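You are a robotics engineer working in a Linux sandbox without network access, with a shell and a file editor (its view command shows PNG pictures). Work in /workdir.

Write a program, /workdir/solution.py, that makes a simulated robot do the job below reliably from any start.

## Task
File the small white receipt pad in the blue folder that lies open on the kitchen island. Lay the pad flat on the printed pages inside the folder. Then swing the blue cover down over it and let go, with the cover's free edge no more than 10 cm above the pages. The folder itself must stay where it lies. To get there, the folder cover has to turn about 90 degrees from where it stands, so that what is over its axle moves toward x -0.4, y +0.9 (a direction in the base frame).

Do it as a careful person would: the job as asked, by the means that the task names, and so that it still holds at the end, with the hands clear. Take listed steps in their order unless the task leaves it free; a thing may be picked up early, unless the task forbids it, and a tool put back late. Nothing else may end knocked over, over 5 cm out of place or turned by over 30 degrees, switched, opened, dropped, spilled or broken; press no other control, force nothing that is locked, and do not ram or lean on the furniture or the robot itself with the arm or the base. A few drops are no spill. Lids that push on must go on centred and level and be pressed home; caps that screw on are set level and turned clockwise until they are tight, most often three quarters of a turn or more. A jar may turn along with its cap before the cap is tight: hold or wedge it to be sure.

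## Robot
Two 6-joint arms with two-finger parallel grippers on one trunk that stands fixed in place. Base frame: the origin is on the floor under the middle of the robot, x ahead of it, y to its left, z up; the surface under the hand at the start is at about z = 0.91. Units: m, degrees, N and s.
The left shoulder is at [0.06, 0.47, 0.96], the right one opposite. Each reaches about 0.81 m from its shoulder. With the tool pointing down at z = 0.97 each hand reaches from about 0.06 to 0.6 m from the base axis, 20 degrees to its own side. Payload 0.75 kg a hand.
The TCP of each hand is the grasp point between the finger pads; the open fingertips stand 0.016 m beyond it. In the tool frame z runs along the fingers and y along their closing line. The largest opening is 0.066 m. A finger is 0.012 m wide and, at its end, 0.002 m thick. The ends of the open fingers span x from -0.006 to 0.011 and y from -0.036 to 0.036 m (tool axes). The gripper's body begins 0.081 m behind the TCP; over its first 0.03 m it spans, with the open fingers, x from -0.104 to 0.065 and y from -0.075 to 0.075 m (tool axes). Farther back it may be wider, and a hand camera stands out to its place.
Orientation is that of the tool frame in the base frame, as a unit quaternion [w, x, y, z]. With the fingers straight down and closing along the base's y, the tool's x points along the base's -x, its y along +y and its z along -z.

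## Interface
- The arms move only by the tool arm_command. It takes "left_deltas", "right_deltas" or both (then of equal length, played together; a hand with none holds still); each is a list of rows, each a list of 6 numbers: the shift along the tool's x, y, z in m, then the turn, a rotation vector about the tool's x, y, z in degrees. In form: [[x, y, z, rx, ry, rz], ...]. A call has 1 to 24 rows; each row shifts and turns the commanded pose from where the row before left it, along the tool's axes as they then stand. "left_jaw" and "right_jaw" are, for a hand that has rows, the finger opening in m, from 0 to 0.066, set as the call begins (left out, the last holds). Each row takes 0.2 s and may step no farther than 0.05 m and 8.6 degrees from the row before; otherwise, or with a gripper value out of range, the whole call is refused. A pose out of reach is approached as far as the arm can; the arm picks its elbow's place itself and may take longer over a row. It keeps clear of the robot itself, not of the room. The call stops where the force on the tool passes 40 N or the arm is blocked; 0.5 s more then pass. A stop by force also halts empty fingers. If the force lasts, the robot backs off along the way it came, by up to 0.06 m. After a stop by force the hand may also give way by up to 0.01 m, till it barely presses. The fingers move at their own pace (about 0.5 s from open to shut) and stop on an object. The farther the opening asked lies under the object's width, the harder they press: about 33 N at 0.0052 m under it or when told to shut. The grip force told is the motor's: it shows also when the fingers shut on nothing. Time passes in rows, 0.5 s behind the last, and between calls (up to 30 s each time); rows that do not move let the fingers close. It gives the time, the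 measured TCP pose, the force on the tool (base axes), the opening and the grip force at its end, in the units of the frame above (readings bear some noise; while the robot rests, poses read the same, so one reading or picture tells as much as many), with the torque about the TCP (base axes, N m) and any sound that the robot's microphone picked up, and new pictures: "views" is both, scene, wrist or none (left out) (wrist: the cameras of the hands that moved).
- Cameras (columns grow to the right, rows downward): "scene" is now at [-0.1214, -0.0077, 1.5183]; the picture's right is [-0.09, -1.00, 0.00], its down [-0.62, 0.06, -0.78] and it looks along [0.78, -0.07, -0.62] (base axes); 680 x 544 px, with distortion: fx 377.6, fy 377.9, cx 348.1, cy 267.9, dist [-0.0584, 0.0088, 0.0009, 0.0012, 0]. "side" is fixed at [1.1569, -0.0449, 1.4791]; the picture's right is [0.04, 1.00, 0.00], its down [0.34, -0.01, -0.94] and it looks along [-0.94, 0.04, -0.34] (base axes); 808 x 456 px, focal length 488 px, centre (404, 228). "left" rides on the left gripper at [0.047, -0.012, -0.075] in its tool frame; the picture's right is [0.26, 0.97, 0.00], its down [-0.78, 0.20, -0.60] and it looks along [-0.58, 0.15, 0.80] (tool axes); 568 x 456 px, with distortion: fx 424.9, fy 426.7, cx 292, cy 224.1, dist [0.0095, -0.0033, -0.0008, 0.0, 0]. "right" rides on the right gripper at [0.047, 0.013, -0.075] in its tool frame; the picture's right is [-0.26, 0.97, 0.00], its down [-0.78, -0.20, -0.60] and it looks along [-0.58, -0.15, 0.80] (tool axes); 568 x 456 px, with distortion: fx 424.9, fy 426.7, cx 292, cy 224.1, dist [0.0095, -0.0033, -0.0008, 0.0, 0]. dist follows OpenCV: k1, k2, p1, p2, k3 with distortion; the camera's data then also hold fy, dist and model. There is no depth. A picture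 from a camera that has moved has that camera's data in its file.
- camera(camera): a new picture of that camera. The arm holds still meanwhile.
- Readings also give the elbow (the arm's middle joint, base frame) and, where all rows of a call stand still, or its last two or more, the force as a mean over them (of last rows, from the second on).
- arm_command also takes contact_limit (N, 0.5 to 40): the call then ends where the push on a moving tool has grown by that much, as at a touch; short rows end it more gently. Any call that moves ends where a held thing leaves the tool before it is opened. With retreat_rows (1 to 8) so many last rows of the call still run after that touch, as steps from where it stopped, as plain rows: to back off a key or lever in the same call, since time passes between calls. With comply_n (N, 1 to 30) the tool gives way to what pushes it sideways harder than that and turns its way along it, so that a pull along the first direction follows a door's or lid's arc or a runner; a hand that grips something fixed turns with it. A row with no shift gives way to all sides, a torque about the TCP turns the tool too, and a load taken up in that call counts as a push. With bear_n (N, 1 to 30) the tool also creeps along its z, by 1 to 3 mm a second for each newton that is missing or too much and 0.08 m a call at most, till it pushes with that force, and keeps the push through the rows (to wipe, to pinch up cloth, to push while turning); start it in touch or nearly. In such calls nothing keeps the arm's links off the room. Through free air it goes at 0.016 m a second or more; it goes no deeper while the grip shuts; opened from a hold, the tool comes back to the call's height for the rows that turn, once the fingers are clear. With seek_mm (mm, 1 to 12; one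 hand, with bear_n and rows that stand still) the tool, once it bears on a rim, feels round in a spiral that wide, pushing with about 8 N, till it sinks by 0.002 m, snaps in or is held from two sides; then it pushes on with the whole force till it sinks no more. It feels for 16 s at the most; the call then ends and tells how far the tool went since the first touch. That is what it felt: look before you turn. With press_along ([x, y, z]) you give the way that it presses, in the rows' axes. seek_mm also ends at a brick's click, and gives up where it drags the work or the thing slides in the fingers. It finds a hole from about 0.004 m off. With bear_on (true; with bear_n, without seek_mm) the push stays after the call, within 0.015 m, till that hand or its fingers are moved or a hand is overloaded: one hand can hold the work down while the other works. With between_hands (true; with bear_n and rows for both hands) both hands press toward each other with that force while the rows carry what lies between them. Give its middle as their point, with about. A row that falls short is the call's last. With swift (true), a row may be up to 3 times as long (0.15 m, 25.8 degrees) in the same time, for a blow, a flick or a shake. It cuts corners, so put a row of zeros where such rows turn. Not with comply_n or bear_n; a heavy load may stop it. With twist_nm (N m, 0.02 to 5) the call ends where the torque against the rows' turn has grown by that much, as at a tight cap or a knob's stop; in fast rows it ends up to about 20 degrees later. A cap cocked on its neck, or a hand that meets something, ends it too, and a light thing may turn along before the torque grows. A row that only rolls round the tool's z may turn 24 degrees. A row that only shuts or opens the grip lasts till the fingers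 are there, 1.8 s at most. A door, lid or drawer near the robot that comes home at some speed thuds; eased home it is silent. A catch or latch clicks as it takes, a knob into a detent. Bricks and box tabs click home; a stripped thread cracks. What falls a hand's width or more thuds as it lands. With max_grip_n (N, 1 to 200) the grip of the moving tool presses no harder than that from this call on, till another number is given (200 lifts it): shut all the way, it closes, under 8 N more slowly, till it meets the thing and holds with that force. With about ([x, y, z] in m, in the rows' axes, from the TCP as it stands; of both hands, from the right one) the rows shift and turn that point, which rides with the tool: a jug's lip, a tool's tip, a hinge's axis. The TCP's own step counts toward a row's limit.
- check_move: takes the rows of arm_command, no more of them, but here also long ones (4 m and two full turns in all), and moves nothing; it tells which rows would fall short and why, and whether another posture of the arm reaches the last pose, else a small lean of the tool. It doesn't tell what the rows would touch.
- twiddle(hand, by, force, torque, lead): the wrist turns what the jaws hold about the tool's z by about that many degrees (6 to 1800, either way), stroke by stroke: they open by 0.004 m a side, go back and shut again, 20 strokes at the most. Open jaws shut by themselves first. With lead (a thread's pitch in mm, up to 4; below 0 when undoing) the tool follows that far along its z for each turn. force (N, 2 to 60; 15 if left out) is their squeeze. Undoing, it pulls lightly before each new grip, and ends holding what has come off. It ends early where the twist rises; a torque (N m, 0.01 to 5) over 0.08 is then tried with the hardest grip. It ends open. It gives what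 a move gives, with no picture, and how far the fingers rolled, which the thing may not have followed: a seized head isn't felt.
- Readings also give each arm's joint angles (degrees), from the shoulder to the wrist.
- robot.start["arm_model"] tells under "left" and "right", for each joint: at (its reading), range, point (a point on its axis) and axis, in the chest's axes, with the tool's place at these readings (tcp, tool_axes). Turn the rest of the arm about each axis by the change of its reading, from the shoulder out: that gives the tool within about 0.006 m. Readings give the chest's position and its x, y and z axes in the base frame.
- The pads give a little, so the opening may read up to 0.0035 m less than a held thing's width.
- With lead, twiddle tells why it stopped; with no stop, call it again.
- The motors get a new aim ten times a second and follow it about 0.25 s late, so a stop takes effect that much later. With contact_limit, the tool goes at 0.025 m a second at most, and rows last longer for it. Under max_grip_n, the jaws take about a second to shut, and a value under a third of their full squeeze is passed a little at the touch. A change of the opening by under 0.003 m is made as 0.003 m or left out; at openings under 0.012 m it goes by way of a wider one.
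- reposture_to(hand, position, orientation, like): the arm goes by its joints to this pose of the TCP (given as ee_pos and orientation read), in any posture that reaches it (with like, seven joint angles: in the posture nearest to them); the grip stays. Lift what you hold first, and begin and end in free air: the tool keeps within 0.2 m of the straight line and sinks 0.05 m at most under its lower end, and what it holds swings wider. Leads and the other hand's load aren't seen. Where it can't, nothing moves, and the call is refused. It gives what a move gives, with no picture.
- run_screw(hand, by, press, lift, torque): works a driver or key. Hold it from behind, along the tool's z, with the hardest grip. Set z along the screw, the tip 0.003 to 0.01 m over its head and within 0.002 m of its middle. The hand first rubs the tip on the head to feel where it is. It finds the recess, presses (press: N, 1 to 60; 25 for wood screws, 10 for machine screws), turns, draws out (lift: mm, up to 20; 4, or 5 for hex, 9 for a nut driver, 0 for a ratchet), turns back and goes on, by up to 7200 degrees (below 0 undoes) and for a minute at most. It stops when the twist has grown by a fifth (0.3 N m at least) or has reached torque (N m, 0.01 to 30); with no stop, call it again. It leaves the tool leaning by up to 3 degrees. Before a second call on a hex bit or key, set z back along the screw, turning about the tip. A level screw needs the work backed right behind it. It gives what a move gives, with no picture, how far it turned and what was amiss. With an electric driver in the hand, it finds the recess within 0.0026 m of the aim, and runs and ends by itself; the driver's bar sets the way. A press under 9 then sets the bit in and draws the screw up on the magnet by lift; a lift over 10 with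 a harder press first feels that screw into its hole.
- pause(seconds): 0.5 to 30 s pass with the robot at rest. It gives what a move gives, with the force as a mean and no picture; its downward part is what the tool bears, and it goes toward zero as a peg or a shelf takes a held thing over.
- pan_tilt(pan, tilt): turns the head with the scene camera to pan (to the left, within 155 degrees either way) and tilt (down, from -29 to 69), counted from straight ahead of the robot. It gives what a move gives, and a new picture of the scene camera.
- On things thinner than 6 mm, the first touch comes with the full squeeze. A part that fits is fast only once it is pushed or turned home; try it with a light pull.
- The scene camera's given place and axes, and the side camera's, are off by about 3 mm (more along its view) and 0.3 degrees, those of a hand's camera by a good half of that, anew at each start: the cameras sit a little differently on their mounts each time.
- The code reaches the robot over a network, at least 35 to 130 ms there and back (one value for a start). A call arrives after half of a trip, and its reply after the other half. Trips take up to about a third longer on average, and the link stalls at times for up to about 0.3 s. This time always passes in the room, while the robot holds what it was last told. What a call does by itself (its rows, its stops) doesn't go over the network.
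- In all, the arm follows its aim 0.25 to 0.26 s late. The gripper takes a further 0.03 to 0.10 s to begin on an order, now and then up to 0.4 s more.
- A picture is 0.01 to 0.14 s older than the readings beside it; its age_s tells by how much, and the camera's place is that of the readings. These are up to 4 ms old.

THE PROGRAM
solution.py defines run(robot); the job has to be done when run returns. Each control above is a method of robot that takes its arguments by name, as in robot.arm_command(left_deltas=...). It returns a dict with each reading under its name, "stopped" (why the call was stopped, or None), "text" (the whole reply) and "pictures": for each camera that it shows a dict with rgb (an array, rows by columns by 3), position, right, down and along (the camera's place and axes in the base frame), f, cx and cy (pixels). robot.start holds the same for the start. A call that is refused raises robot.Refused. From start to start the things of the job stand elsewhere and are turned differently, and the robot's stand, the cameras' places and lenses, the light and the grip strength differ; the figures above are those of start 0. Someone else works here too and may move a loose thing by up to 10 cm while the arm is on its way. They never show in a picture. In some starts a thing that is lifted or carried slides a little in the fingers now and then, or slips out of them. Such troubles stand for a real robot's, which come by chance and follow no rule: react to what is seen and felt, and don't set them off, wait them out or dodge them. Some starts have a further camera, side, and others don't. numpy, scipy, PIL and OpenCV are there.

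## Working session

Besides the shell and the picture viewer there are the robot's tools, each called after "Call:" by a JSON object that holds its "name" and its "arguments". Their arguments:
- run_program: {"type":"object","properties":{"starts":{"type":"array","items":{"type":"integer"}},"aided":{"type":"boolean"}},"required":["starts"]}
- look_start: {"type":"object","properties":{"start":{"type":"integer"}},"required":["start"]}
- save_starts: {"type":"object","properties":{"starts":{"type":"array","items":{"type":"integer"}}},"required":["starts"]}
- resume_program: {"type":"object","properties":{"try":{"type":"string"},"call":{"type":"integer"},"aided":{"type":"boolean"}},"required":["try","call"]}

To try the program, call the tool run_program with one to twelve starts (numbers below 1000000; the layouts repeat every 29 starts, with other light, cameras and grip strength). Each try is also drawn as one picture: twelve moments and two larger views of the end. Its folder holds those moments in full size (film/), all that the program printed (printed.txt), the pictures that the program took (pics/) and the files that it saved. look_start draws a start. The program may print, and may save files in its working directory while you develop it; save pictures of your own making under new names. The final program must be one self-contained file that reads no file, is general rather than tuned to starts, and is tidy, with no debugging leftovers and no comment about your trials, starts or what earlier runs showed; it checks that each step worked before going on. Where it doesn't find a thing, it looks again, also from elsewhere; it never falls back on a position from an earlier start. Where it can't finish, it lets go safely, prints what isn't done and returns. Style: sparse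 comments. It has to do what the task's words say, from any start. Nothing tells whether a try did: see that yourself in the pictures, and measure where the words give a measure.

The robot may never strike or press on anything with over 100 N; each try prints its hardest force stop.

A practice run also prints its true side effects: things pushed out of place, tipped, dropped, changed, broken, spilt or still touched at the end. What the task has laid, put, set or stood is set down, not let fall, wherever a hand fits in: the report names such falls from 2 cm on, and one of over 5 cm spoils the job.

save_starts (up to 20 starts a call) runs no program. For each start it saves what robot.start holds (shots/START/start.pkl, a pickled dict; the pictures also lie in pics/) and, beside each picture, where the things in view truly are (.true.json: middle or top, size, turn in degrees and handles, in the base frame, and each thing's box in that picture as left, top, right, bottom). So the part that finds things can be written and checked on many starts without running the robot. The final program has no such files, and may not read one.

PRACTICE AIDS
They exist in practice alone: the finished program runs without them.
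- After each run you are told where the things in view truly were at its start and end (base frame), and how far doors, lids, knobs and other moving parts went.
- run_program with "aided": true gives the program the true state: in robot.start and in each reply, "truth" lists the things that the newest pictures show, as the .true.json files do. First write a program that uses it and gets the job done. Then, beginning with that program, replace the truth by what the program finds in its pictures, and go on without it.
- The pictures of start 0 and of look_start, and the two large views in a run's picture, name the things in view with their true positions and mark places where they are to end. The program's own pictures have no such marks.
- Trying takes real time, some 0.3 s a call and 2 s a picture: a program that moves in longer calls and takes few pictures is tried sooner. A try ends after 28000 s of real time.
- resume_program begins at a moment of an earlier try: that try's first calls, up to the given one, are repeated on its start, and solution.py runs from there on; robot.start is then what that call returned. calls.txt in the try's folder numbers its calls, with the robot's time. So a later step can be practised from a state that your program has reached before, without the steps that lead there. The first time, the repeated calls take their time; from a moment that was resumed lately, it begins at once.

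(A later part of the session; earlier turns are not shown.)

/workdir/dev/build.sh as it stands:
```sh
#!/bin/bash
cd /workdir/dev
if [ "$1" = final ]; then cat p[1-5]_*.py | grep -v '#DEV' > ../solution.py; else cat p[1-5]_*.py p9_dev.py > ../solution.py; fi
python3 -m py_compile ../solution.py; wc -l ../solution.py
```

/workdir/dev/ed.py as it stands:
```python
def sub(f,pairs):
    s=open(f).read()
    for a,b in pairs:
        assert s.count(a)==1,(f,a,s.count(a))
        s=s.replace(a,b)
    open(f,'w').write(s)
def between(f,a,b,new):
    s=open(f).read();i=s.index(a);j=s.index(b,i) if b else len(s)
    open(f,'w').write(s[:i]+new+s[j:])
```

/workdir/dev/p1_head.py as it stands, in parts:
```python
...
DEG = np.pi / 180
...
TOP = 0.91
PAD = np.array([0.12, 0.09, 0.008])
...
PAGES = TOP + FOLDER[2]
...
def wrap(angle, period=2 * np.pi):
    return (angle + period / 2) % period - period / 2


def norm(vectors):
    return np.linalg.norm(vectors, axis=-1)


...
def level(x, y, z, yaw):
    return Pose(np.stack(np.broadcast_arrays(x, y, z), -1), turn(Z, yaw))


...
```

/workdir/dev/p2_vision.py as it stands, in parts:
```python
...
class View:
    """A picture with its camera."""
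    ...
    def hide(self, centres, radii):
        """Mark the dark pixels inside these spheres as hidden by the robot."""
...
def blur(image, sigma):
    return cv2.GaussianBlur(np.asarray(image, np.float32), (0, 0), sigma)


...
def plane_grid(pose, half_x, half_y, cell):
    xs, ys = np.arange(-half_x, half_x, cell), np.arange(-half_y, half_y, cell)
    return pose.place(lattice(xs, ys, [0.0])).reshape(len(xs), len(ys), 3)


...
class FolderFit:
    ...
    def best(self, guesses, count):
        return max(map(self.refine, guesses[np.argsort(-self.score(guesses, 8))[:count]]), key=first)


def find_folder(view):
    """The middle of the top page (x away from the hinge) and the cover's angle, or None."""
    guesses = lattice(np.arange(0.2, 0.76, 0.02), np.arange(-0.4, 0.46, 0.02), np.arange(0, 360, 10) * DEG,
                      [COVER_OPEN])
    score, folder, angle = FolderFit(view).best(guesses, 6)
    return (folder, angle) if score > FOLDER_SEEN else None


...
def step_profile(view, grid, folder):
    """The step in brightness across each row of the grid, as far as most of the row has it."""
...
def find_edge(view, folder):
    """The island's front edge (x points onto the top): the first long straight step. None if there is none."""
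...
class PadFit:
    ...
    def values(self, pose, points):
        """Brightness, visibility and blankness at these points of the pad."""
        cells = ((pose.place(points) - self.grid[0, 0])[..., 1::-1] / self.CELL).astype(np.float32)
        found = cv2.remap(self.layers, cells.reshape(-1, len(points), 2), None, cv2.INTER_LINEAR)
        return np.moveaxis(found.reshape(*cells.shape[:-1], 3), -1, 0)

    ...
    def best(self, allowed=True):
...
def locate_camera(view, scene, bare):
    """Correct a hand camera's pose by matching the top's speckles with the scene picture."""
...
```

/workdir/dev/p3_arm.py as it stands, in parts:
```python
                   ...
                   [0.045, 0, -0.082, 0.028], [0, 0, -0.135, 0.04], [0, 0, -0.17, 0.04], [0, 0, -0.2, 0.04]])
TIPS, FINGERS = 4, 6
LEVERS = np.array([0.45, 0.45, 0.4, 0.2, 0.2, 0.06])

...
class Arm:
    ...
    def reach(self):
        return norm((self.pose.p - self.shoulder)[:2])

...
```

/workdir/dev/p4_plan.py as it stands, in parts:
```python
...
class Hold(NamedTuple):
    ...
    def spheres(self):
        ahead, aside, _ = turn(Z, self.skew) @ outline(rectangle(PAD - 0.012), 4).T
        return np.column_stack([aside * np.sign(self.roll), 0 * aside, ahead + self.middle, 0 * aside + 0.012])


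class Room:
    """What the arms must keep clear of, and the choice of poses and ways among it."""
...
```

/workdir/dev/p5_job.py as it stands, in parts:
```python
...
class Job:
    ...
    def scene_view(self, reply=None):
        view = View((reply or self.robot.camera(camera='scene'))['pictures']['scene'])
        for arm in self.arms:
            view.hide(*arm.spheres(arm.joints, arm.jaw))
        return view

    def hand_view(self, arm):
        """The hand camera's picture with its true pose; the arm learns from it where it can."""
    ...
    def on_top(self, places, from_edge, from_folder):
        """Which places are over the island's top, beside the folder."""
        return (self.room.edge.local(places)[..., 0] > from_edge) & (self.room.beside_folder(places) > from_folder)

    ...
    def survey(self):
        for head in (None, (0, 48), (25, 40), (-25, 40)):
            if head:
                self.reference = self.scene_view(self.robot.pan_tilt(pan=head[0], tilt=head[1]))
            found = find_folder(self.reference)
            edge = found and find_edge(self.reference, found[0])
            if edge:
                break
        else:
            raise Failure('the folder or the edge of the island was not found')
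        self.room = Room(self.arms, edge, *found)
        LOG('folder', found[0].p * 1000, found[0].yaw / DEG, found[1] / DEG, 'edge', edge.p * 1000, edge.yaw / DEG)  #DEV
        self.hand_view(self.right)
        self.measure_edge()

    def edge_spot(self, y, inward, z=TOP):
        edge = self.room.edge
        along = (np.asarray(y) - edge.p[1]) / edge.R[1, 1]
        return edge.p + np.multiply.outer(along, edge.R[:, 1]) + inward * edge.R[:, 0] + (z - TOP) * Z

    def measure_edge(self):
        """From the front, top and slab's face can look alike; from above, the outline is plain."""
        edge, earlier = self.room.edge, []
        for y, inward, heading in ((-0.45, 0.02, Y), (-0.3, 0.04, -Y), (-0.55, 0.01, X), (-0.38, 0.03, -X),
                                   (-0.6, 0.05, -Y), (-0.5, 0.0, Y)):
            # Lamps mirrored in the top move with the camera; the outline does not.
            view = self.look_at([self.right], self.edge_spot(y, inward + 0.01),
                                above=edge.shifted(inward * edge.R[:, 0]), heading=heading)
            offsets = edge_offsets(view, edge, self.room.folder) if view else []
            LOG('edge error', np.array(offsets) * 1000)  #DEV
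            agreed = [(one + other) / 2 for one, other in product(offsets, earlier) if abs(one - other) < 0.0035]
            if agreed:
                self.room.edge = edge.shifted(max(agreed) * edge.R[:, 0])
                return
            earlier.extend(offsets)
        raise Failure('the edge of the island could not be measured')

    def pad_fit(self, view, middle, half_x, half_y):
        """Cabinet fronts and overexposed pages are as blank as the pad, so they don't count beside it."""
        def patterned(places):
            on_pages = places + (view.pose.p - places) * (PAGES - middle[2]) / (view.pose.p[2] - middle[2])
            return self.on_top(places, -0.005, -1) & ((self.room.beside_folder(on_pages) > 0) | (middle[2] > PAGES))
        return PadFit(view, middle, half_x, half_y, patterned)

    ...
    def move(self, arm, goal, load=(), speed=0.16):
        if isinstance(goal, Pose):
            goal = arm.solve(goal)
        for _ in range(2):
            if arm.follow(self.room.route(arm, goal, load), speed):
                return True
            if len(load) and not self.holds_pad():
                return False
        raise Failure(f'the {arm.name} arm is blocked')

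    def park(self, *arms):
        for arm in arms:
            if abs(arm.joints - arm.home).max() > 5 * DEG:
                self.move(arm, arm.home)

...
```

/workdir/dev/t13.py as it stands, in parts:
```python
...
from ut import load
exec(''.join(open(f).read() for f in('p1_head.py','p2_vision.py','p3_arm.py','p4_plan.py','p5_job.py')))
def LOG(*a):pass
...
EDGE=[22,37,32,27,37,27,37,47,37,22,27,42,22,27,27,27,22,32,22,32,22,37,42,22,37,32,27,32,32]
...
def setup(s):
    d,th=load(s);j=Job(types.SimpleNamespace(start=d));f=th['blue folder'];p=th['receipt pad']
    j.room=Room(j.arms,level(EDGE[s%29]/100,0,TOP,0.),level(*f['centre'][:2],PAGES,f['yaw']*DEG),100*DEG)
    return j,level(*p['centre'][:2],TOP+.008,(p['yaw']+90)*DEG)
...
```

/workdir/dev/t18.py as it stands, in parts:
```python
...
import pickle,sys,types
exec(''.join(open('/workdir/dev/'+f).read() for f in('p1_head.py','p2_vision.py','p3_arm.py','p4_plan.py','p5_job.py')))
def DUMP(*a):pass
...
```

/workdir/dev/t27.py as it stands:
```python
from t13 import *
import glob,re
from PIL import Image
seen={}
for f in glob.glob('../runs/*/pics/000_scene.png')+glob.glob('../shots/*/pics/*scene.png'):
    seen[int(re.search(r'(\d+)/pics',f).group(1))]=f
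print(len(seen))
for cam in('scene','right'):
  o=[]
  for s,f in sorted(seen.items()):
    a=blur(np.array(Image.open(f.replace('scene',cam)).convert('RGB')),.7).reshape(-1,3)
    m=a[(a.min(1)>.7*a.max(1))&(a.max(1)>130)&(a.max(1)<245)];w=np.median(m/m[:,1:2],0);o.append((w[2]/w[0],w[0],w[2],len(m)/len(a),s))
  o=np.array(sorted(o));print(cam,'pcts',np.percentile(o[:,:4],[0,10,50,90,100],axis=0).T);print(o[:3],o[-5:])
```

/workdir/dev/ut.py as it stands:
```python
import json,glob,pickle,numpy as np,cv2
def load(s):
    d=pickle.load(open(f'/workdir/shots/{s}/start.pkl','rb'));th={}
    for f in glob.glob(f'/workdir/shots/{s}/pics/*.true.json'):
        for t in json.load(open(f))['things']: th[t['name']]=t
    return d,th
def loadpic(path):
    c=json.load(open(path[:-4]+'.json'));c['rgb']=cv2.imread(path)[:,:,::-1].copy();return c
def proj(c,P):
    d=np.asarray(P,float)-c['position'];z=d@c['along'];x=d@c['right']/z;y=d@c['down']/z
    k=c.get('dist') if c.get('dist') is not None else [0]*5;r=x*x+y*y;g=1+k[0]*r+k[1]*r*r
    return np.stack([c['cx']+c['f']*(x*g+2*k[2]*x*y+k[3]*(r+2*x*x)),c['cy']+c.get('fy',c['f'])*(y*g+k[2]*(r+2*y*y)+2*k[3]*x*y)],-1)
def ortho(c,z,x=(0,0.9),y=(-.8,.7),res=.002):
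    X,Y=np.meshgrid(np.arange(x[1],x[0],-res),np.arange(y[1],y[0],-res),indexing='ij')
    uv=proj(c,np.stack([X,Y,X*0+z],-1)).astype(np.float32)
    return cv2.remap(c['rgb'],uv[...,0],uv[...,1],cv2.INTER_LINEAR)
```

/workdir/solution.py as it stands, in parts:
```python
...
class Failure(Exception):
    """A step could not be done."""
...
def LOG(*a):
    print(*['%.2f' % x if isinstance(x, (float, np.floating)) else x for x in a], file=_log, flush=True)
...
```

Call:
{"name": "save_starts", "arguments": {"starts": [2059,2060,2061,2062,2063,2064,2065,2066,2067,2068,2069,2070,2071,2072,2073,2074,2075,2076,2077,2078]}}

```text
shots/2059: start.pkl, pics/000_scene.true.json, pics/000_right.true.json, pics/000_left.true.json, pics/000_side.true.json
shots/2060: start.pkl, pics/000_scene.true.json, pics/000_right.true.json, pics/000_left.true.json, pics/000_side.true.json
shots/2061: start.pkl, pics/000_scene.true.json, pics/000_right.true.json, pics/000_left.true.json, pics/000_side.true.json
shots/2062: start.pkl, pics/000_scene.true.json, pics/000_right.true.json, pics/000_left.true.json, pics/000_side.true.json
shots/2063: start.pkl, pics/000_scene.true.json, pics/000_right.true.json, pics/000_left.true.json, pics/000_side.true.json
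shots/2064: start.pkl, pics/000_scene.true.json, pics/000_right.true.json, pics/000_left.true.json, pics/000_side.true.json
shots/2065: start.pkl, pics/000_scene.true.json, pics/000_right.true.json, pics/000_left.true.json, pics/000_side.true.json
shots/2066: start.pkl, pics/000_scene.true.json, pics/000_right.true.json, pics/000_left.true.json, pics/000_side.true.json
shots/2067: start.pkl, pics/000_scene.true.json, pics/000_right.true.json, pics/000_left.true.json, pics/000_side.true.json
shots/2068: start.pkl, pics/000_scene.true.json, pics/000_right.true.json, pics/000_left.true.json, pics/000_side.true.json
shots/2069: start.pkl, pics/000_scene.true.json, pics/000_right.true.json, pics/000_left.true.json, pics/000_side.true.json
shots/2070: start.pkl, pics/000_scene.true.json, pics/000_right.true.json, pics/000_left.true.json, pics/000_side.true.json
shots/2071: start.pkl, pics/000_scene.true.json, pics/000_right.true.json, pics/000_left.true.json, pics/000_side.true.json
shots/2072: start.pkl, pics/000_scene.true.json, pics/000_right.true.json, pics/000_left.true.json, pics/000_side.true.json
shots/2073: start.pkl, pics/000_scene.true.json, pics/000_right.true.json, pics/000_left.true.json, pics/000_side.true.json
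shots/2074: start.pkl, pics/000_scene.true.json, pics/000_right.true.json, pics/000_left.true.json, pics/000_side.true.json
shots/2075: start.pkl, pics/000_scene.true.json, pics/000_right.true.json, pics/000_left.true.json, pics/000_side.true.json
shots/2076: start.pkl, pics/000_scene.true.json, pics/000_right.true.json, pics/000_left.true.json, pics/000_side.true.json
shots/2077: start.pkl, pics/000_scene.true.json, pics/000_right.true.json, pics/000_left.true.json, pics/000_side.true.json
shots/2078: start.pkl, pics/000_scene.true.json, pics/000_right.true.json, pics/000_left.true.json, pics/000_side.true.json
```

Call:
{"name": "save_starts", "arguments": {"starts": [2079,2080,2081,2082,2083,2084,2085,2086,2087,2088,2089,2090,2091,2092,2093,2094,2095,2096,2097,2098]}}

```text
shots/2079: start.pkl, pics/000_scene.true.json, pics/000_right.true.json, pics/000_left.true.json, pics/000_side.true.json
shots/2080: start.pkl, pics/000_scene.true.json, pics/000_right.true.json, pics/000_left.true.json, pics/000_side.true.json
shots/2081: start.pkl, pics/000_scene.true.json, pics/000_right.true.json, pics/000_left.true.json, pics/000_side.true.json
shots/2082: start.pkl, pics/000_scene.true.json, pics/000_right.true.json, pics/000_left.true.json, pics/000_side.true.json
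shots/2083: start.pkl, pics/000_scene.true.json, pics/000_right.true.json, pics/000_left.true.json, pics/000_side.true.json
shots/2084: start.pkl, pics/000_scene.true.json, pics/000_right.true.json, pics/000_left.true.json, pics/000_side.true.json
shots/2085: start.pkl, pics/000_scene.true.json, pics/000_right.true.json, pics/000_left.true.json, pics/000_side.true.json
shots/2086: start.pkl, pics/000_scene.true.json, pics/000_right.true.json, pics/000_left.true.json, pics/000_side.true.json
shots/2087: start.pkl, pics/000_scene.true.json, pics/000_right.true.json, pics/000_left.true.json, pics/000_side.true.json
shots/2088: start.pkl, pics/000_scene.true.json, pics/000_right.true.json, pics/000_left.true.json, pics/000_side.true.json
shots/2089: start.pkl, pics/000_scene.true.json, pics/000_right.true.json, pics/000_left.true.json, pics/000_side.true.json
shots/2090: start.pkl, pics/000_scene.true.json, pics/000_right.true.json, pics/000_left.true.json, pics/000_side.true.json
shots/2091: start.pkl, pics/000_scene.true.json, pics/000_right.true.json, pics/000_left.true.json, pics/000_side.true.json
shots/2092: start.pkl, pics/000_scene.true.json, pics/000_right.true.json, pics/000_left.true.json, pics/000_side.true.json
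shots/2093: start.pkl, pics/000_scene.true.json, pics/000_right.true.json, pics/000_left.true.json, pics/000_side.true.json
shots/2094: start.pkl, pics/000_scene.true.json, pics/000_right.true.json, pics/000_left.true.json, pics/000_side.true.json
shots/2095: start.pkl, pics/000_scene.true.json, pics/000_right.true.json, pics/000_left.true.json, pics/000_side.true.json
shots/2096: start.pkl, pics/000_scene.true.json, pics/000_right.true.json, pics/000_left.true.json, pics/000_side.true.json
shots/2097: start.pkl, pics/000_scene.true.json, pics/000_right.true.json, pics/000_left.true.json, pics/000_side.true.json
shots/2098: start.pkl, pics/000_scene.true.json, pics/000_right.true.json, pics/000_left.true.json, pics/000_side.true.json
```

```bash
cd /workdir/dev; cat > t29.py <<'E'
"""First-stage vision on saved shots; prints only the weak ones."""
from t13 import *
_m=match_speckles;N=[0]
def match_speckles(*a):
    p=_m(*a);N[0]=len(p);return p
rows=[]
for s in map(int,sys.argv[1:]):
    d,th=load(s);j=Job(types.SimpleNamespace(start=d));f=th['blue folder'];p=th['receipt pad']
    found=find_folder(j.reference);edge=found and find_edge(j.reference,found[0])
    if not edge:print(s,s%29,'NOT FOUND',bool(found));continue
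    j.room=Room(j.arms,edge,*found);F=found[0]
    top=j.pad_fit(j.reference,j.edge_spot(-.15,.17,TOP+PAD[2]),.2,.6);sc,pad=top.best(j.on_top(top.grid,-.005,0.))
    n=[]
    for arm in j.arms:
        v=View(d['pictures'][arm.name]);c,r=arm.spheres(arm.joints,.066);v.hide(c[:10],r-.012)
        n.append(N[0]*0+(locate_camera(v,j.reference,lambda P:j.on_top(P,.03,.03)) and N[0]))
    r=[1000*norm(F.p[:2]-f['centre'][:2]),abs(wrap(F.yaw-f['yaw']*DEG))/DEG,found[1]/DEG,1000*j.edge_spot(-.3,0)[0]-10*EDGE[s%29],edge.yaw/DEG,100*sc,1000*norm(pad.p[:2]-p['centre'][:2]),*n];rows.append(r)
    if r[0]>18 or r[1]>2.5 or abs(r[2]-100)>3 or not -42<r[3]<14 or abs(r[4])>1.3 or r[5]<55 or r[6]>20 or r[8]<40 or r[7]<25:print(s,s%29,np.round(r,1),flush=True)
print(np.percentile(rows,[0,5,50,95,100],axis=0).round(1))
E
export OMP_NUM_THREADS=1 OPENBLAS_NUM_THREADS=1; (python3 t29.py 602 $(seq 2000 2048) > /tmp/a.txt 2>&1 &  python3 t29.py $(seq 2049 2098) > /tmp/b.txt 2>&1; wait); echo "folder mm, yaw, angle, edge mm, edge yaw, pad score, pad mm, pairs L, R"; cat /tmp/a.txt /tmp/b.txt
```

```text
folder mm, yaw, angle, edge mm, edge yaw, pad score, pad mm, pairs L, R
602 22 [ 3.5  1.5 99.4  1.9  0.  66.1  5.9  0.   0. ]
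2000 28 [ 4.6  0.6 99.5  0.4  0.4 67.2  6.8  0.   0. ]
2001 0 [  4.6   0.1 100.    0.2   0.   77.3   4.6   0.    0. ]
2002 1 [  3.9   1.2 100.   -6.2  -0.4  75.5   6.3   0.    0. ]
2003 2 [ 7.4  0.3 99.8  4.2  0.  75.3  7.   0.   0. ]
2004 3 [ 3.9  1.1 99.6 -2.4  0.  79.6  3.8  0.   0. ]
2005 4 [ 5.8  0.8 99.8  0.6  0.  74.1  5.1  0.   0. ]
2006 5 [ 6.   1.2 99.8  2.8  0.  75.6  8.6  0.   0. ]
2007 6 [ 7.9  1.  99.2 -5.7  0.  60.9  6.9  0.   0. ]
2008 7 [ 3.7  0.2 99.8  7.1  0.4 75.8  2.6  0.   0. ]
2009 8 [15.8  0.2 99.9  9.   0.  78.5  8.7  0.   0. ]
2010 9 [ 5.3  0.5 99.9 -8.3  0.  79.4  7.   0.   0. ]
2011 10 [ 2.5  0.5 99.4  7.6  0.4 72.7  2.8  0.   0. ]
2012 11 [ 7.8  1.2 99.6  2.3  0.  68.5  8.3  0.   0. ]
2013 12 [  5.2   0.4 100.1   2.2   0.   80.    2.8   0.    0. ]
2014 13 [ 6.8  0.6 99.6  3.   0.  78.   6.2  0.   0. ]
2015 14 [ 3.   0.  99.8  3.8  0.  77.3  4.4  0.   0. ]
2016 15 [ 1.8  0.2 99.9 -2.3  0.  82.1  6.7  0.   0. ]
2017 16 [  4.3   0.  100.2   4.8   0.4  74.    4.7   0.    0. ]
2018 17 [ 5.8  1.  99.6  4.7  0.4 73.2  6.9  0.   0. ]
2019 18 [ 8.2  0.2 99.7  1.2  0.  57.1  7.6  0.   0. ]
2020 19 [ 0.7  1.3 99.5  9.   0.4 75.3  5.3  0.   0. ]
2021 20 [ 4.6  1.  99.6  5.5  0.4 81.6  9.7  0.   0. ]
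2022 21 [ 9.9  2.4 99.7  9.4  0.  72.1  8.8  0.   0. ]
2023 22 [ 7.7  1.  99.7 -1.7  0.  71.8  5.6  0.   0. ]
2024 23 [  6.7   0.2 100.5   1.5   0.   69.5   5.    0.    0. ]
2025 24 [  8.5   0.5 100.3   7.1   0.4  77.   10.6   0.    0. ]
2026 25 [ 1.8  0.7 99.  -5.5 -0.4 79.9  4.   0.   0. ]
2027 26 [  2.1   0.8 100.2  -3.   -0.4  73.2   2.1   0.    0. ]
2028 27 [  3.9   0.4 100.    2.8   0.   71.9   4.9   0.    0. ]
2029 28 [ 3.3  0.7 99.6  0.2  0.  65.9  3.6  0.   0. ]
2030 0 [ 5.5  0.1 99.8  1.3  0.  73.1  5.1  0.   0. ]
2031 1 [ 4.8  0.6 99.8  0.6  0.  79.7  3.2  0.   0. ]
2032 2 [ 5.4  0.5 99.8  2.8  0.  81.1  5.6  0.   0. ]
2033 3 [ 1.3  0.3 99.9 -1.9  0.  79.4  4.8  0.   0. ]
2034 4 [ 5.3  0.5 99.7 -1.3 -0.4 68.3  3.6  0.   0. ]
2035 5 [ 6.3  1.4 99.2 -3.9  0.  74.   4.4  0.   0. ]
2036 6 [ 10.6   0.2 100.1  -0.7   0.4  69.8   5.5   0.    0. ]
2037 7 [  5.8   0.1 100.5  -0.7   0.   71.2   4.8   0.    0. ]
2038 8 [ 4.3  0.1 99.4 -4.9 -0.8 73.6  5.4  0.   0. ]
2039 9 [ 9.2  1.1 99.1  1.4  0.  76.4  8.   0.   0. ]
2040 10 [  8.4   1.3 100.1  12.1  -0.4  72.5   8.2   0.    0. ]
2041 11 [ 7.9  1.  99.7  7.1  0.  69.3  5.5  0.   0. ]
2042 12 [ 4.   0.4 99.8  4.   0.4 74.4  2.6  0.   0. ]
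2043 13 [  8.4   0.1 100.1   2.1   0.   75.1   7.1   0.    0. ]
2044 14 [ 2.6  0.4 99.7 -1.7  0.4 78.7  1.5  0.   0. ]
2045 15 [ 1.4  0.5 99.7 -0.7  0.  76.2  1.3  0.   0. ]
2046 16 [ 2.9  0.5 99.5 -5.5 -0.4 75.3  4.1  0.   0. ]
2047 17 [ 8.6  0.3 99.6 -9.6  0.  80.1 10.9  0.   0. ]
2048 18 [  1.8   0.2 101.2  -2.6   0.   75.7   3.1   0.    0. ]
[[  0.7   0.   99.   -9.6  -0.8  57.1   1.3   0.    0. ]
 [  1.5   0.1  99.2  -6.   -0.4  66.    2.3   0.    0. ]
 [  5.3   0.5  99.8   1.3   0.   75.2   5.3   0.    0. ]
 [  9.6   1.4 100.4   9.    0.4  80.6   9.3   0.    0. ]
 [ 15.8   2.4 101.2  12.1   0.4  82.1  10.9   0.    0. ]]
2049 19 [ 3.   1.2 99.2  8.2  0.  75.7  7.3  0.   0. ]
2050 20 [11.7  0.3 99.6  3.7  0.  77.   8.1  0.   0. ]
2051 21 [ 2.5  4.3 98.4  1.5  0.  73.6  7.7  0.   0. ]
2052 22 [10.3  1.3 99.5 15.9  0.  76.  12.9  0.   0. ]
2053 23 [  3.    0.1 100.5   5.5  -0.4  78.9   2.1   0.    0. ]
2054 24 [  5.9   0.9 100.3 -10.5  -0.4  58.3   9.5   0.    0. ]
2055 25 [  4.1   0.7 100.1  -4.6  -0.4  80.8   6.2   0.    0. ]
2056 26 [ 2.7  0.4 99.8 -4.2  0.  69.7  4.3  0.   0. ]
2057 27 [ 0.4  0.1 99.9  1.5  0.4 77.6  2.1  0.   0. ]
2058 28 [  2.5   0.5 100.   -2.2   0.4  66.3   2.6   0.    0. ]
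2059 0 [ 5.8  0.8 99.3 -0.4  0.  74.6  7.2  0.   0. ]
2060 1 [  4.2   1.  100.1   0.9   0.   79.5   5.5   0.    0. ]
2061 2 [ 8.5  1.  99.4  3.3  0.4 73.2  6.2  0.   0. ]
2062 3 [12.4  0.6 99.8  4.4  0.  74.2  9.8  0.   0. ]
2063 4 [  4.6   0.2 100.1  -2.6  -0.4  76.2  11.    0.    0. ]
2064 5 [ 4.8  1.1 99.7 -1.2  0.4 78.8  2.6  0.   0. ]
2065 6 [ 4.7  1.4 99.  -4.1  0.  69.2  3.   0.   0. ]
2066 7 [  5.5   0.7 100.8  -4.7   0.   69.4   2.    0.    0. ]
2067 8 [ 11.5   0.3 100.1   4.7   0.   78.5   9.5   0.    0. ]
2068 9 [ 3.7  1.6 99.6  2.4  0.4 75.5  7.3  0.   0. ]
2069 10 [ 8.2  0.2 99.8  6.1  0.4 76.7  7.9  0.   0. ]
2070 11 [ 5.8  0.8 99.7 -1.2  0.  66.5  2.2  0.   0. ]
2071 12 [12.   0.1 99.9 16.8  0.  76.9 10.5  0.   0. ]
2072 13 [ 14.5   0.  100.    1.7   0.   75.9   8.5   0.    0. ]
2073 14 [ 4.3  0.3 99.7 -1.3  0.  75.2  4.3  0.   0. ]
2074 15 [ 2.6  0.1 99.8 -3.2 -0.4 77.2  3.9  0.   0. ]
2075 16 [11.4  0.2 99.4  4.1  0.  82.6  9.9  0.   0. ]
2076 17 [ 5.8  0.8 99.4 -3.   0.  78.7  6.7  0.   0. ]
2077 18 [  5.3   0.1 102.2   4.2   0.   76.6   4.7   0.    0. ]
2078 19 [ 7.1  0.3 99.8  0.2  0.  77.2  4.   0.   0. ]
2079 20 [ 6.4  0.1 99.8  5.5 -0.4 77.6  2.6  0.   0. ]
2080 21 [  9.2   1.1 101.1   3.7   0.   79.2   8.4   0.    0. ]
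2081 22 [ 7.   1.2 99.4  2.4  0.  76.3  8.5  0.   0. ]
2082 23 [  7.1   0.8 100.4   2.1   0.   75.    7.    0.    0. ]
2083 24 [ 3.2  0.6 99.8  7.1 -0.4 72.8  1.4  0.   0. ]
2084 25 [  9.9   0.2 100.2   2.8   0.   78.6   8.5   0.    0. ]
2085 26 [  4.5   1.1 100.2  -7.9  -0.4  71.5   4.5   0.    0. ]
2086 27 [ 10.6   0.4 100.  -10.4   0.   78.4  11.5   0.    0. ]
2087 28 [ 3.   0.2 99.5 11.3  0.4 66.2  6.7  0.   0. ]
2088 0 [ 8.7  0.3 99.9 10.6 -0.4 77.6  4.3  0.   0. ]
2089 1 [ 7.1  1.5 99.9 11.3  0.  76.7  5.6  0.   0. ]
2090 2 [ 4.5  0.6 99.6  1.3  0.  74.3  3.8  0.   0. ]
2091 3 [13.6  0.6 99.5 16.4  0.  83.  11.9  0.   0. ]
2092 4 [ 1.9  0.7 99.8 -3.   0.  78.6  3.1  0.   0. ]
2093 5 [ 4.7  1.2 99.6  1.2  0.  73.6  5.3  0.   0. ]
2094 6 [ 6.4  0.9 99.3  5.4  0.  69.9  7.8  0.   0. ]
2095 7 [  2.6   1.2 100.6  -5.7  -0.4  52.6   2.7   0.    0. ]
2096 8 [ 2.7  0.3 99.3  3.8 -0.4 71.6  7.4  0.   0. ]
2097 9 [ 6.3  0.8 99.8  3.   0.4 72.7  3.7  0.   0. ]
2098 10 [ 3.9  0.5 99.9 -1.8  0.  73.5  4.   0.   0. ]
[[  0.4   0.   98.4 -10.5  -0.4  52.6   1.4   0.    0. ]
 [  2.5   0.1  99.2  -6.9  -0.4  66.2   2.1   0.    0. ]
 [  5.6   0.6  99.8   1.9   0.   76.    6.2   0.    0. ]
 [ 12.2   1.4 100.7  13.8   0.4  80.2  11.3   0.    0. ]
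 [ 14.5   4.3 102.2  16.8   0.4  83.   12.9   0.    0. ]]
```

```bash
cd /workdir/dev; sed -i 's/^rows=\[\]/import t13;t13.match_speckles=match_speckles\nrows=[]/; s/    if r\[0\]>18.*/    if r[8]<40 or r[7]<25:print("%d(L%d):%d,%d"%(s,s%29,*n),end=" ",flush=True)/; s/^print(np.percentile(rows.*/print(np.percentile(rows,[0,5,25,50,95],axis=0)[:,-2:].T)/' t29.py
export OMP_NUM_THREADS=1 OPENBLAS_NUM_THREADS=1; (python3 t29.py 602 $(seq 2000 2048) > /tmp/a.txt 2>&1 &  python3 t29.py $(seq 2049 2098) > /tmp/b.txt 2>&1; wait); cat /tmp/a.txt /tmp/b.txt; python3 t27.py | grep -v "^ \[0" | cut -c1-100
```

```text
[[159.   236.5  295.   370.5  482.75]
 [112.   240.05 323.25 403.5  492.2 ]]
[[160.   196.1  294.5  361.5  477.75]
 [175.   219.5  314.5  399.   493.6 ]]
212
scene pcts [[0.737 0.805 0.875 0.939 1.219]
[[   0.737    1.178    0.868    0.369 2003.   ]
 [   0.742    1.153    0.856    0.354   16.   ]
 [   0.762    1.104    0.841    0.409   22.   ]] [[   0.992    0.988    0.98     0.392 2045.   ]
 [   0.999    0.991    0.99     0.41  2028.   ]
 [   1.003    0.969    0.972    0.442 2098.   ]
 [   1.013    0.982    0.994    0.437   17.   ]
 [   1.219    0.881    1.074    0.411  602.   ]]
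right pcts [[0.717 0.8   0.869 0.933 1.043]
[[  0.717   1.189   0.852   0.568  20.   ]
 [  0.742   1.146   0.85    0.415 326.   ]
 [  0.748   1.174   0.879   0.631 121.   ]] [[   0.979    1.004    0.982    0.65  2056.   ]
 [   0.989    0.985    0.974    0.64   311.   ]
 [   0.996    1.003    0.999    0.527   17.   ]
 [   1.014    1.       1.015    0.635  317.   ]
 [   1.043    0.986    1.028    0.629    6.   ]]
```

```bash
cd /workdir/dev; python3 - <<'E'
from ed import *
sub('p5_job.py',[("self.room.folder) if view else []","self.room.folder) if view and self.right.sightings else []")])
E
cat > t30.py <<'E'
from t13 import *
import t13,glob
_m=match_speckles;N=[0]
def ms(*a):
    p=_m(*a);N[0]=len(p);return p
t13.match_speckles=ms
rng=np.random.default_rng(0)
FX={'dark.5':lambda a:a*.5,'bright1.25':lambda a:a*1.25,'blur1.0':lambda a:blur(a,1.),'noise8':lambda a:a+rng.normal(0,8,a.shape),'blue':lambda a:a*[.72,.9,1.1],'warm':lambda a:a*[1.1,.95,.72],'green':lambda a:a*[.85,1.05,.85],'magenta':lambda a:a*[1.05,.85,1.05]}
for name in sys.argv[1:]:
  o=[]
  for s in (2001,2007,2008,2019,2022,2023):
    d,th=load(s)
    for c in d['pictures'].values():c['rgb']=np.clip(FX[name](np.asarray(c['rgb'],np.float32)),0,255)
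    j=Job(types.SimpleNamespace(start=d));f=th['blue folder'];p=th['receipt pad']
    found=find_folder(j.reference);edge=found and find_edge(j.reference,found[0])
    if not edge:o.append('NOEDGE' if found else 'NOFOLDER');continue
    j.room=Room(j.arms,edge,*found);F=found[0]
    top=j.pad_fit(j.reference,j.edge_spot(-.15,.17,TOP+PAD[2]),.2,.6);sc,pad=top.best(j.on_top(top.grid,-.005,0.))
    arm=j.right;v=View(d['pictures'][arm.name]);c,r=arm.spheres(arm.joints,.066);v.hide(c[:10],r-.012);n=locate_camera(v,j.reference,lambda P:j.on_top(P,.03,.03)) and N[0]
    o.append('f%.0f e%.0f p%.0f/%.0f n%d'%(1000*norm(F.p[:2]-f['centre'][:2]),1000*j.edge_spot(-.3,0)[0]-10*EDGE[s%29],100*sc,1000*norm(pad.p[:2]-p['centre'][:2]),n))
  print(name,' | '.join(o),flush=True)
E
export OMP_NUM_THREADS=1 OPENBLAS_NUM_THREADS=1; (python3 t30.py dark.5 bright1.25 blur1.0 noise8 > /tmp/a.txt 2>&1 &  python3 t30.py blue warm green magenta > /tmp/b.txt 2>&1; wait); cat /tmp/a.txt /tmp/b.txt
```

```text
dark.5 f4 e1 p77/4 n283 | f8 e-5 p60/7 n192 | f1 e7 p75/3 n75 | f6 e1 p56/8 n330 | f10 e9 p71/9 n147 | f5 e-2 p71/6 n150
bright1.25 f4 e-0 p79/4 n491 | f8 e-5 p48/136 n180 | f3 e7 p77/2 n112 | f8 e1 p45/24 n307 | f9 e-0 p64/8 n257 | f8 e-2 p74/9 n271
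blur1.0 f5 e-0 p69/5 n489 | f8 e-6 p49/8 n327 | f3 e7 p66/2 n112 | f9 e1 p51/6 n476 | f7 e10 p60/7 n235 | f7 e-11 p65/8 n290
noise8 f5 e0 p77/5 n488 | f8 e-6 p59/8 n327 | f4 e7 p74/3 n112 | f9 e1 p53/26 n475 | f10 e2 p70/8 n253 | f7 e-3 p70/9 n269
blue f5 e0 p77/4 n492 | f8 e-6 p60/7 n327 | f4 e8 p74/2 n112 | f8 e1 p53/28 n473 | f8 e-82 p65/8 n332 | f7 e-2 p70/6 n267
warm f5 e-0 p77/4 n489 | f8 e-6 p63/7 n328 | f3 e6 p75/3 n112 | f8 e1 p57/8 n477 | f10 e10 p71/9 n237 | f5 e-2 p71/6 n271
green f5 e0 p77/5 n491 | f8 e-5 p61/7 n327 | f2 e6 p76/3 n112 | f6 e1 p57/8 n474 | f10 e9 p72/9 n236 | f7 e-2 p71/9 n268
magenta f5 e0 p77/5 n493 | f8 e-6 p62/7 n328 | f3 e6 p75/3 n112 | f9 e1 p54/27 n476 | f9 e11 p69/9 n238 | f7 e-2 p71/6 n270
```

```bash
cd /workdir/dev; cat > t31.py <<'E'
from t13 import *
def prof(j,F):
    yaws=np.arange(-12,12.1,.4)*DEG;M=[level(F.p[0]-.13,F.p[1]-.1,TOP,y) for y in yaws]
    P=np.array([step_profile(j.reference,plane_grid(m,.17,.55,.001)[:,::3],F) for m in M]);b=(P**2).sum(1).argmax()
    k=find_peaks(abs(P[b]),height=.004,distance=8)[0];return [(round(1000*M[b].p[0]+i-170),round(1000*P[b][i])) for i in k]
if __name__=='__main__':
  for g in([1,1,1],[.72,.9,1.1]):
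    d,th=load(2022)
    for c in d['pictures'].values():c['rgb']=np.clip(np.asarray(c['rgb'],np.float32)*g,0,255)
    j=Job(types.SimpleNamespace(start=d));print([(a-370,b) for a,b in prof(j,find_folder(j.reference)[0])])
E
python3 t31.py; cat > t32.py <<'E'
from t31 import *
o=[]
for s in list(range(59))+[65,602]+list(range(2000,2099)):
    d,th=load(s);j=Job(types.SimpleNamespace(start=d));f=th['blue folder'];F=level(*f['centre'][:2],PAGES,f['yaw']*DEG);P=[(a-10*EDGE[s%29],abs(b)) for a,b in prof(j,F)]
    o.append((max([b for a,b in P if -14<a<22],default=0),max([b for a,b in P if -42<a<=-14],default=0),max([b for a,b in P if a>=22],default=0),s))
print(sorted(o)[:12]);print(sorted(o,key=lambda r:-r[2])[:6])
E
python3 t32.py
```

```text
[(-145, -13), (-134, 48), (-124, 12), (-115, 9), (-105, 42), (-83, 32), (-57, 5), (-24, -30), (1, 22), (9, -16), (99, 4)]
[(-145, -11), (-133, 42), (-123, 12), (-115, 6), (-104, 38), (-90, -7), (-82, 23), (-23, -10), (1, 9), (11, -8)]
[(20, 21, 5, 2015), (21, 29, 5, 2022), (22, 37, 0, 2089), (26, 18, 0, 2011), (28, 42, 0, 2052), (29, 34, 0, 37), (29, 37, 0, 34), (29, 37, 4, 2005), (29, 39, 5, 44), (29, 40, 0, 2008), (30, 0, 0, 2040), (30, 33, 5, 57)]
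[(94, 49, 8, 52), (67, 66, 7, 16), (80, 21, 7, 32), (73, 54, 7, 2004), (31, 70, 7, 2088), (139, 44, 6, 0)]
```

```bash
cd /workdir/dev; python3 - <<'E'
from ed import *
sub('p5_job.py',[("""            if edge:
                break
        else:
            raise Failure('the folder or the edge of the island was not found')
        self.room = Room(self.arms, edge, *found)
        LOG('folder', found[0].p * 1000, found[0].yaw / DEG, found[1] / DEG, 'edge', edge.p * 1000, edge.yaw / DEG)  #DEV
        self.hand_view(self.right)
        self.measure_edge()
""","""            if edge:
                self.room = Room(self.arms, edge, *found)
                LOG('folder', found[0].p * 1000, found[0].yaw / DEG, found[1] / DEG, 'edge', edge.p * 1000, edge.yaw / DEG)  #DEV
                self.hand_view(self.right)
                if self.measure_edge():
                    return
                self.park(self.right)
        raise Failure('the folder or the edge of the island was not found')
"""),("""                return
            earlier.extend(offsets)
        raise Failure('the edge of the island could not be measured')
""","""                return True
            earlier.extend(offsets)
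        return False
""")])
sub('p4_plan.py',[("""\"\"\"The least gap around the arm, bar its first touching spheres, for each joint vector; -1 out of reach.\"\"\"""",
"""\"\"\"The least gap around the arm for each joint vector, -1 if out of reach; touching spheres are left out.\"\"\"""")])
sub('p3_arm.py',[("TIPS, FINGERS = 4, 6\n","# How many of an arm's first spheres make up these parts.\nTIPS, FINGERS = 4, 6\n")])
E
./build.sh final; cd ..; awk 'length>120' solution.py; cat > dev/lint.py <<'E'
import ast,collections,builtins
src=open('/workdir/solution.py').read();t=ast.parse(src)
loads=collections.Counter(n.id for n in ast.walk(t) if isinstance(n,ast.Name) and isinstance(n.ctx,ast.Load))
attrs=collections.Counter(n.attr for n in ast.walk(t) if isinstance(n,ast.Attribute) and isinstance(n.ctx,ast.Load))
defined=set(dir(builtins))
for n in ast.walk(t):
    if isinstance(n,(ast.FunctionDef,ast.ClassDef)):
        defined.add(n.name)
        if not loads[n.name] and not attrs[n.name] and not n.name.startswith('__'):print('unused def',n.name)
    elif isinstance(n,ast.alias):
        k=n.asname or n.name;defined.add(k)
        if not loads[k]:print('unused import',k)
    elif isinstance(n,ast.Name) and isinstance(n.ctx,ast.Store):
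        defined.add(n.id)
        if not loads[n.id] and n.id!='_':print('unused',n.id)
    elif isinstance(n,ast.arg):defined.add(n.arg)
    elif isinstance(n,ast.Attribute) and isinstance(n.ctx,ast.Store) and not attrs[n.attr]:print('unused attr',n.attr)
    if isinstance(n,ast.FunctionDef):
        L={m.id for m in ast.walk(n) if isinstance(m,ast.Name) and isinstance(m.ctx,ast.Load)}
        S={m.id for m in ast.walk(n) if isinstance(m,ast.Name) and isinstance(m.ctx,ast.Store)}|{a.arg for a in n.args.args}
        if S-L-{'_','self'}:print('unused local',n.name,S-L-{'_','self'})
print('undefined',set(loads)-defined)
E
python3 dev/lint.py; grep -n "open(\|truth\|LOG\|DEV" solution.py; grep -c "^\s*#" solution.py; sed -n '/^    def file_pad/,$p' solution.py
```

```text
1229 ../solution.py
unused p
unused R
unused CELL
unused RIMS
unused FACE
unused skew
undefined {'reason'}
18
    def file_pad(self):
        room, expected, nudges = self.room, None, 0
        for _ in range(20):
            pad = self.locate_pad(expected)
            if room.beside_folder(pad.p) < -0.005:
                if room.overhang(pad) > -0.005 and nudges < 4 and self.slide_inward(pad):
                    nudges += 1
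                    continue
                if room.overhang(pad) < 0.02:
                    return pad
            self.carrier, spot, roll = self.grasp_spot(pad)
            self.calibrate(self.carrier)
            expected = spot.p
            poses = room.plan_grasp(self.carrier, pad, roll)[1]
            if norm(spot.p - pad.p) > 0.006 or poses is None:
                if not self.slide_to_edge(pad, spot):
                    raise Failure('no hand can reach the pad')
            elif hold := self.take(pad, roll, poses):
                self.lay(hold)
                expected = room.folder.p
                self.park(self.carrier)
        raise Failure('the pad did not come to lie on the pages')

    def plan_push(self, end):
        """The better arm for the cover. An awkward swing is split in two, and a far cover is first hooked nearer."""
        swings = [(end, False, 0.0)]
        if self.room.angle > 65 * DEG:
            swings.append((45 * DEG, False, 1.2))
        if self.room.angle > 45 * DEG:
            swings.append((max(self.room.angle - 30 * DEG, 30 * DEG), True, AWKWARD))
        plans = []
        for arm, (angle, hooking, penalty) in product(self.arms, swings):
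            cost, poses = self.room.plan_shut(arm, angle, hooking)
            plans.append((cost + penalty, poses, arm))
        _, poses, arm = min(plans, key=first)
        if poses is None:
            raise Failure('no hand can reach the back of the cover')
        return arm, poses

    def shut_cover(self, pad):
        room = self.room
        end = room.resting_angle(pad) + 3 * DEG
        for _ in range(8):
            self.park(*self.arms)
            self.update_folder()
            if room.angle < COVER_SHUT:
                return
            if room.angle < 25 * DEG:
                end = max(end - 3 * DEG, 2 * DEG)
            arm, poses = self.plan_push(end)
            if not arm.sightings:
                self.calibrate(arm)
                arm, poses = self.plan_push(end)
            self.make_way(arm)
            arm.set_jaw(0.0)
            self.move(arm, poses[0])
            if not self.update_folder():
                arm.line(*poses[1:], speed=0.07)
                reached = np.argmin([norm(pose.p - arm.pose.p) for pose in poses])
                arm.line(*poses[max(reached - 2, 0):reached + 1][::-1], speed=0.1)
                self.update_folder()
        raise Failure('the cover does not stay down')

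    def let_go(self):
        """Put a pad that is still held back where it was taken, and draw both hands back."""
        with suppress(Failure, self.robot.Refused):
            if self.grasp and self.holds_pad():
                hold, (above, before, grip, *lifting) = self.grasp
                self.move(self.carrier, lifting[-1], [hold.spheres()], speed=0.1)
                self.carrier.line(*lifting[::-1], grip, speed=0.04)
                self.carrier.set_jaw(GRASP_JAW)
                self.carrier.line(before, above, speed=0.08)
            if self.room:
                self.park(*self.arms)


def run(robot):
    job = Job(robot)
    try:
        job.run()
    except (Failure, robot.Refused) as reason:
        job.let_go()
        print(f'Not done: {" and ".join(job.pending)} ({reason}).')
    else:
        print(f'Done: the pad is filed, and the free edge of the cover is '
              f'{100 * COVER[0] * np.sin(job.room.angle):.0f} cm above the pages.')
```

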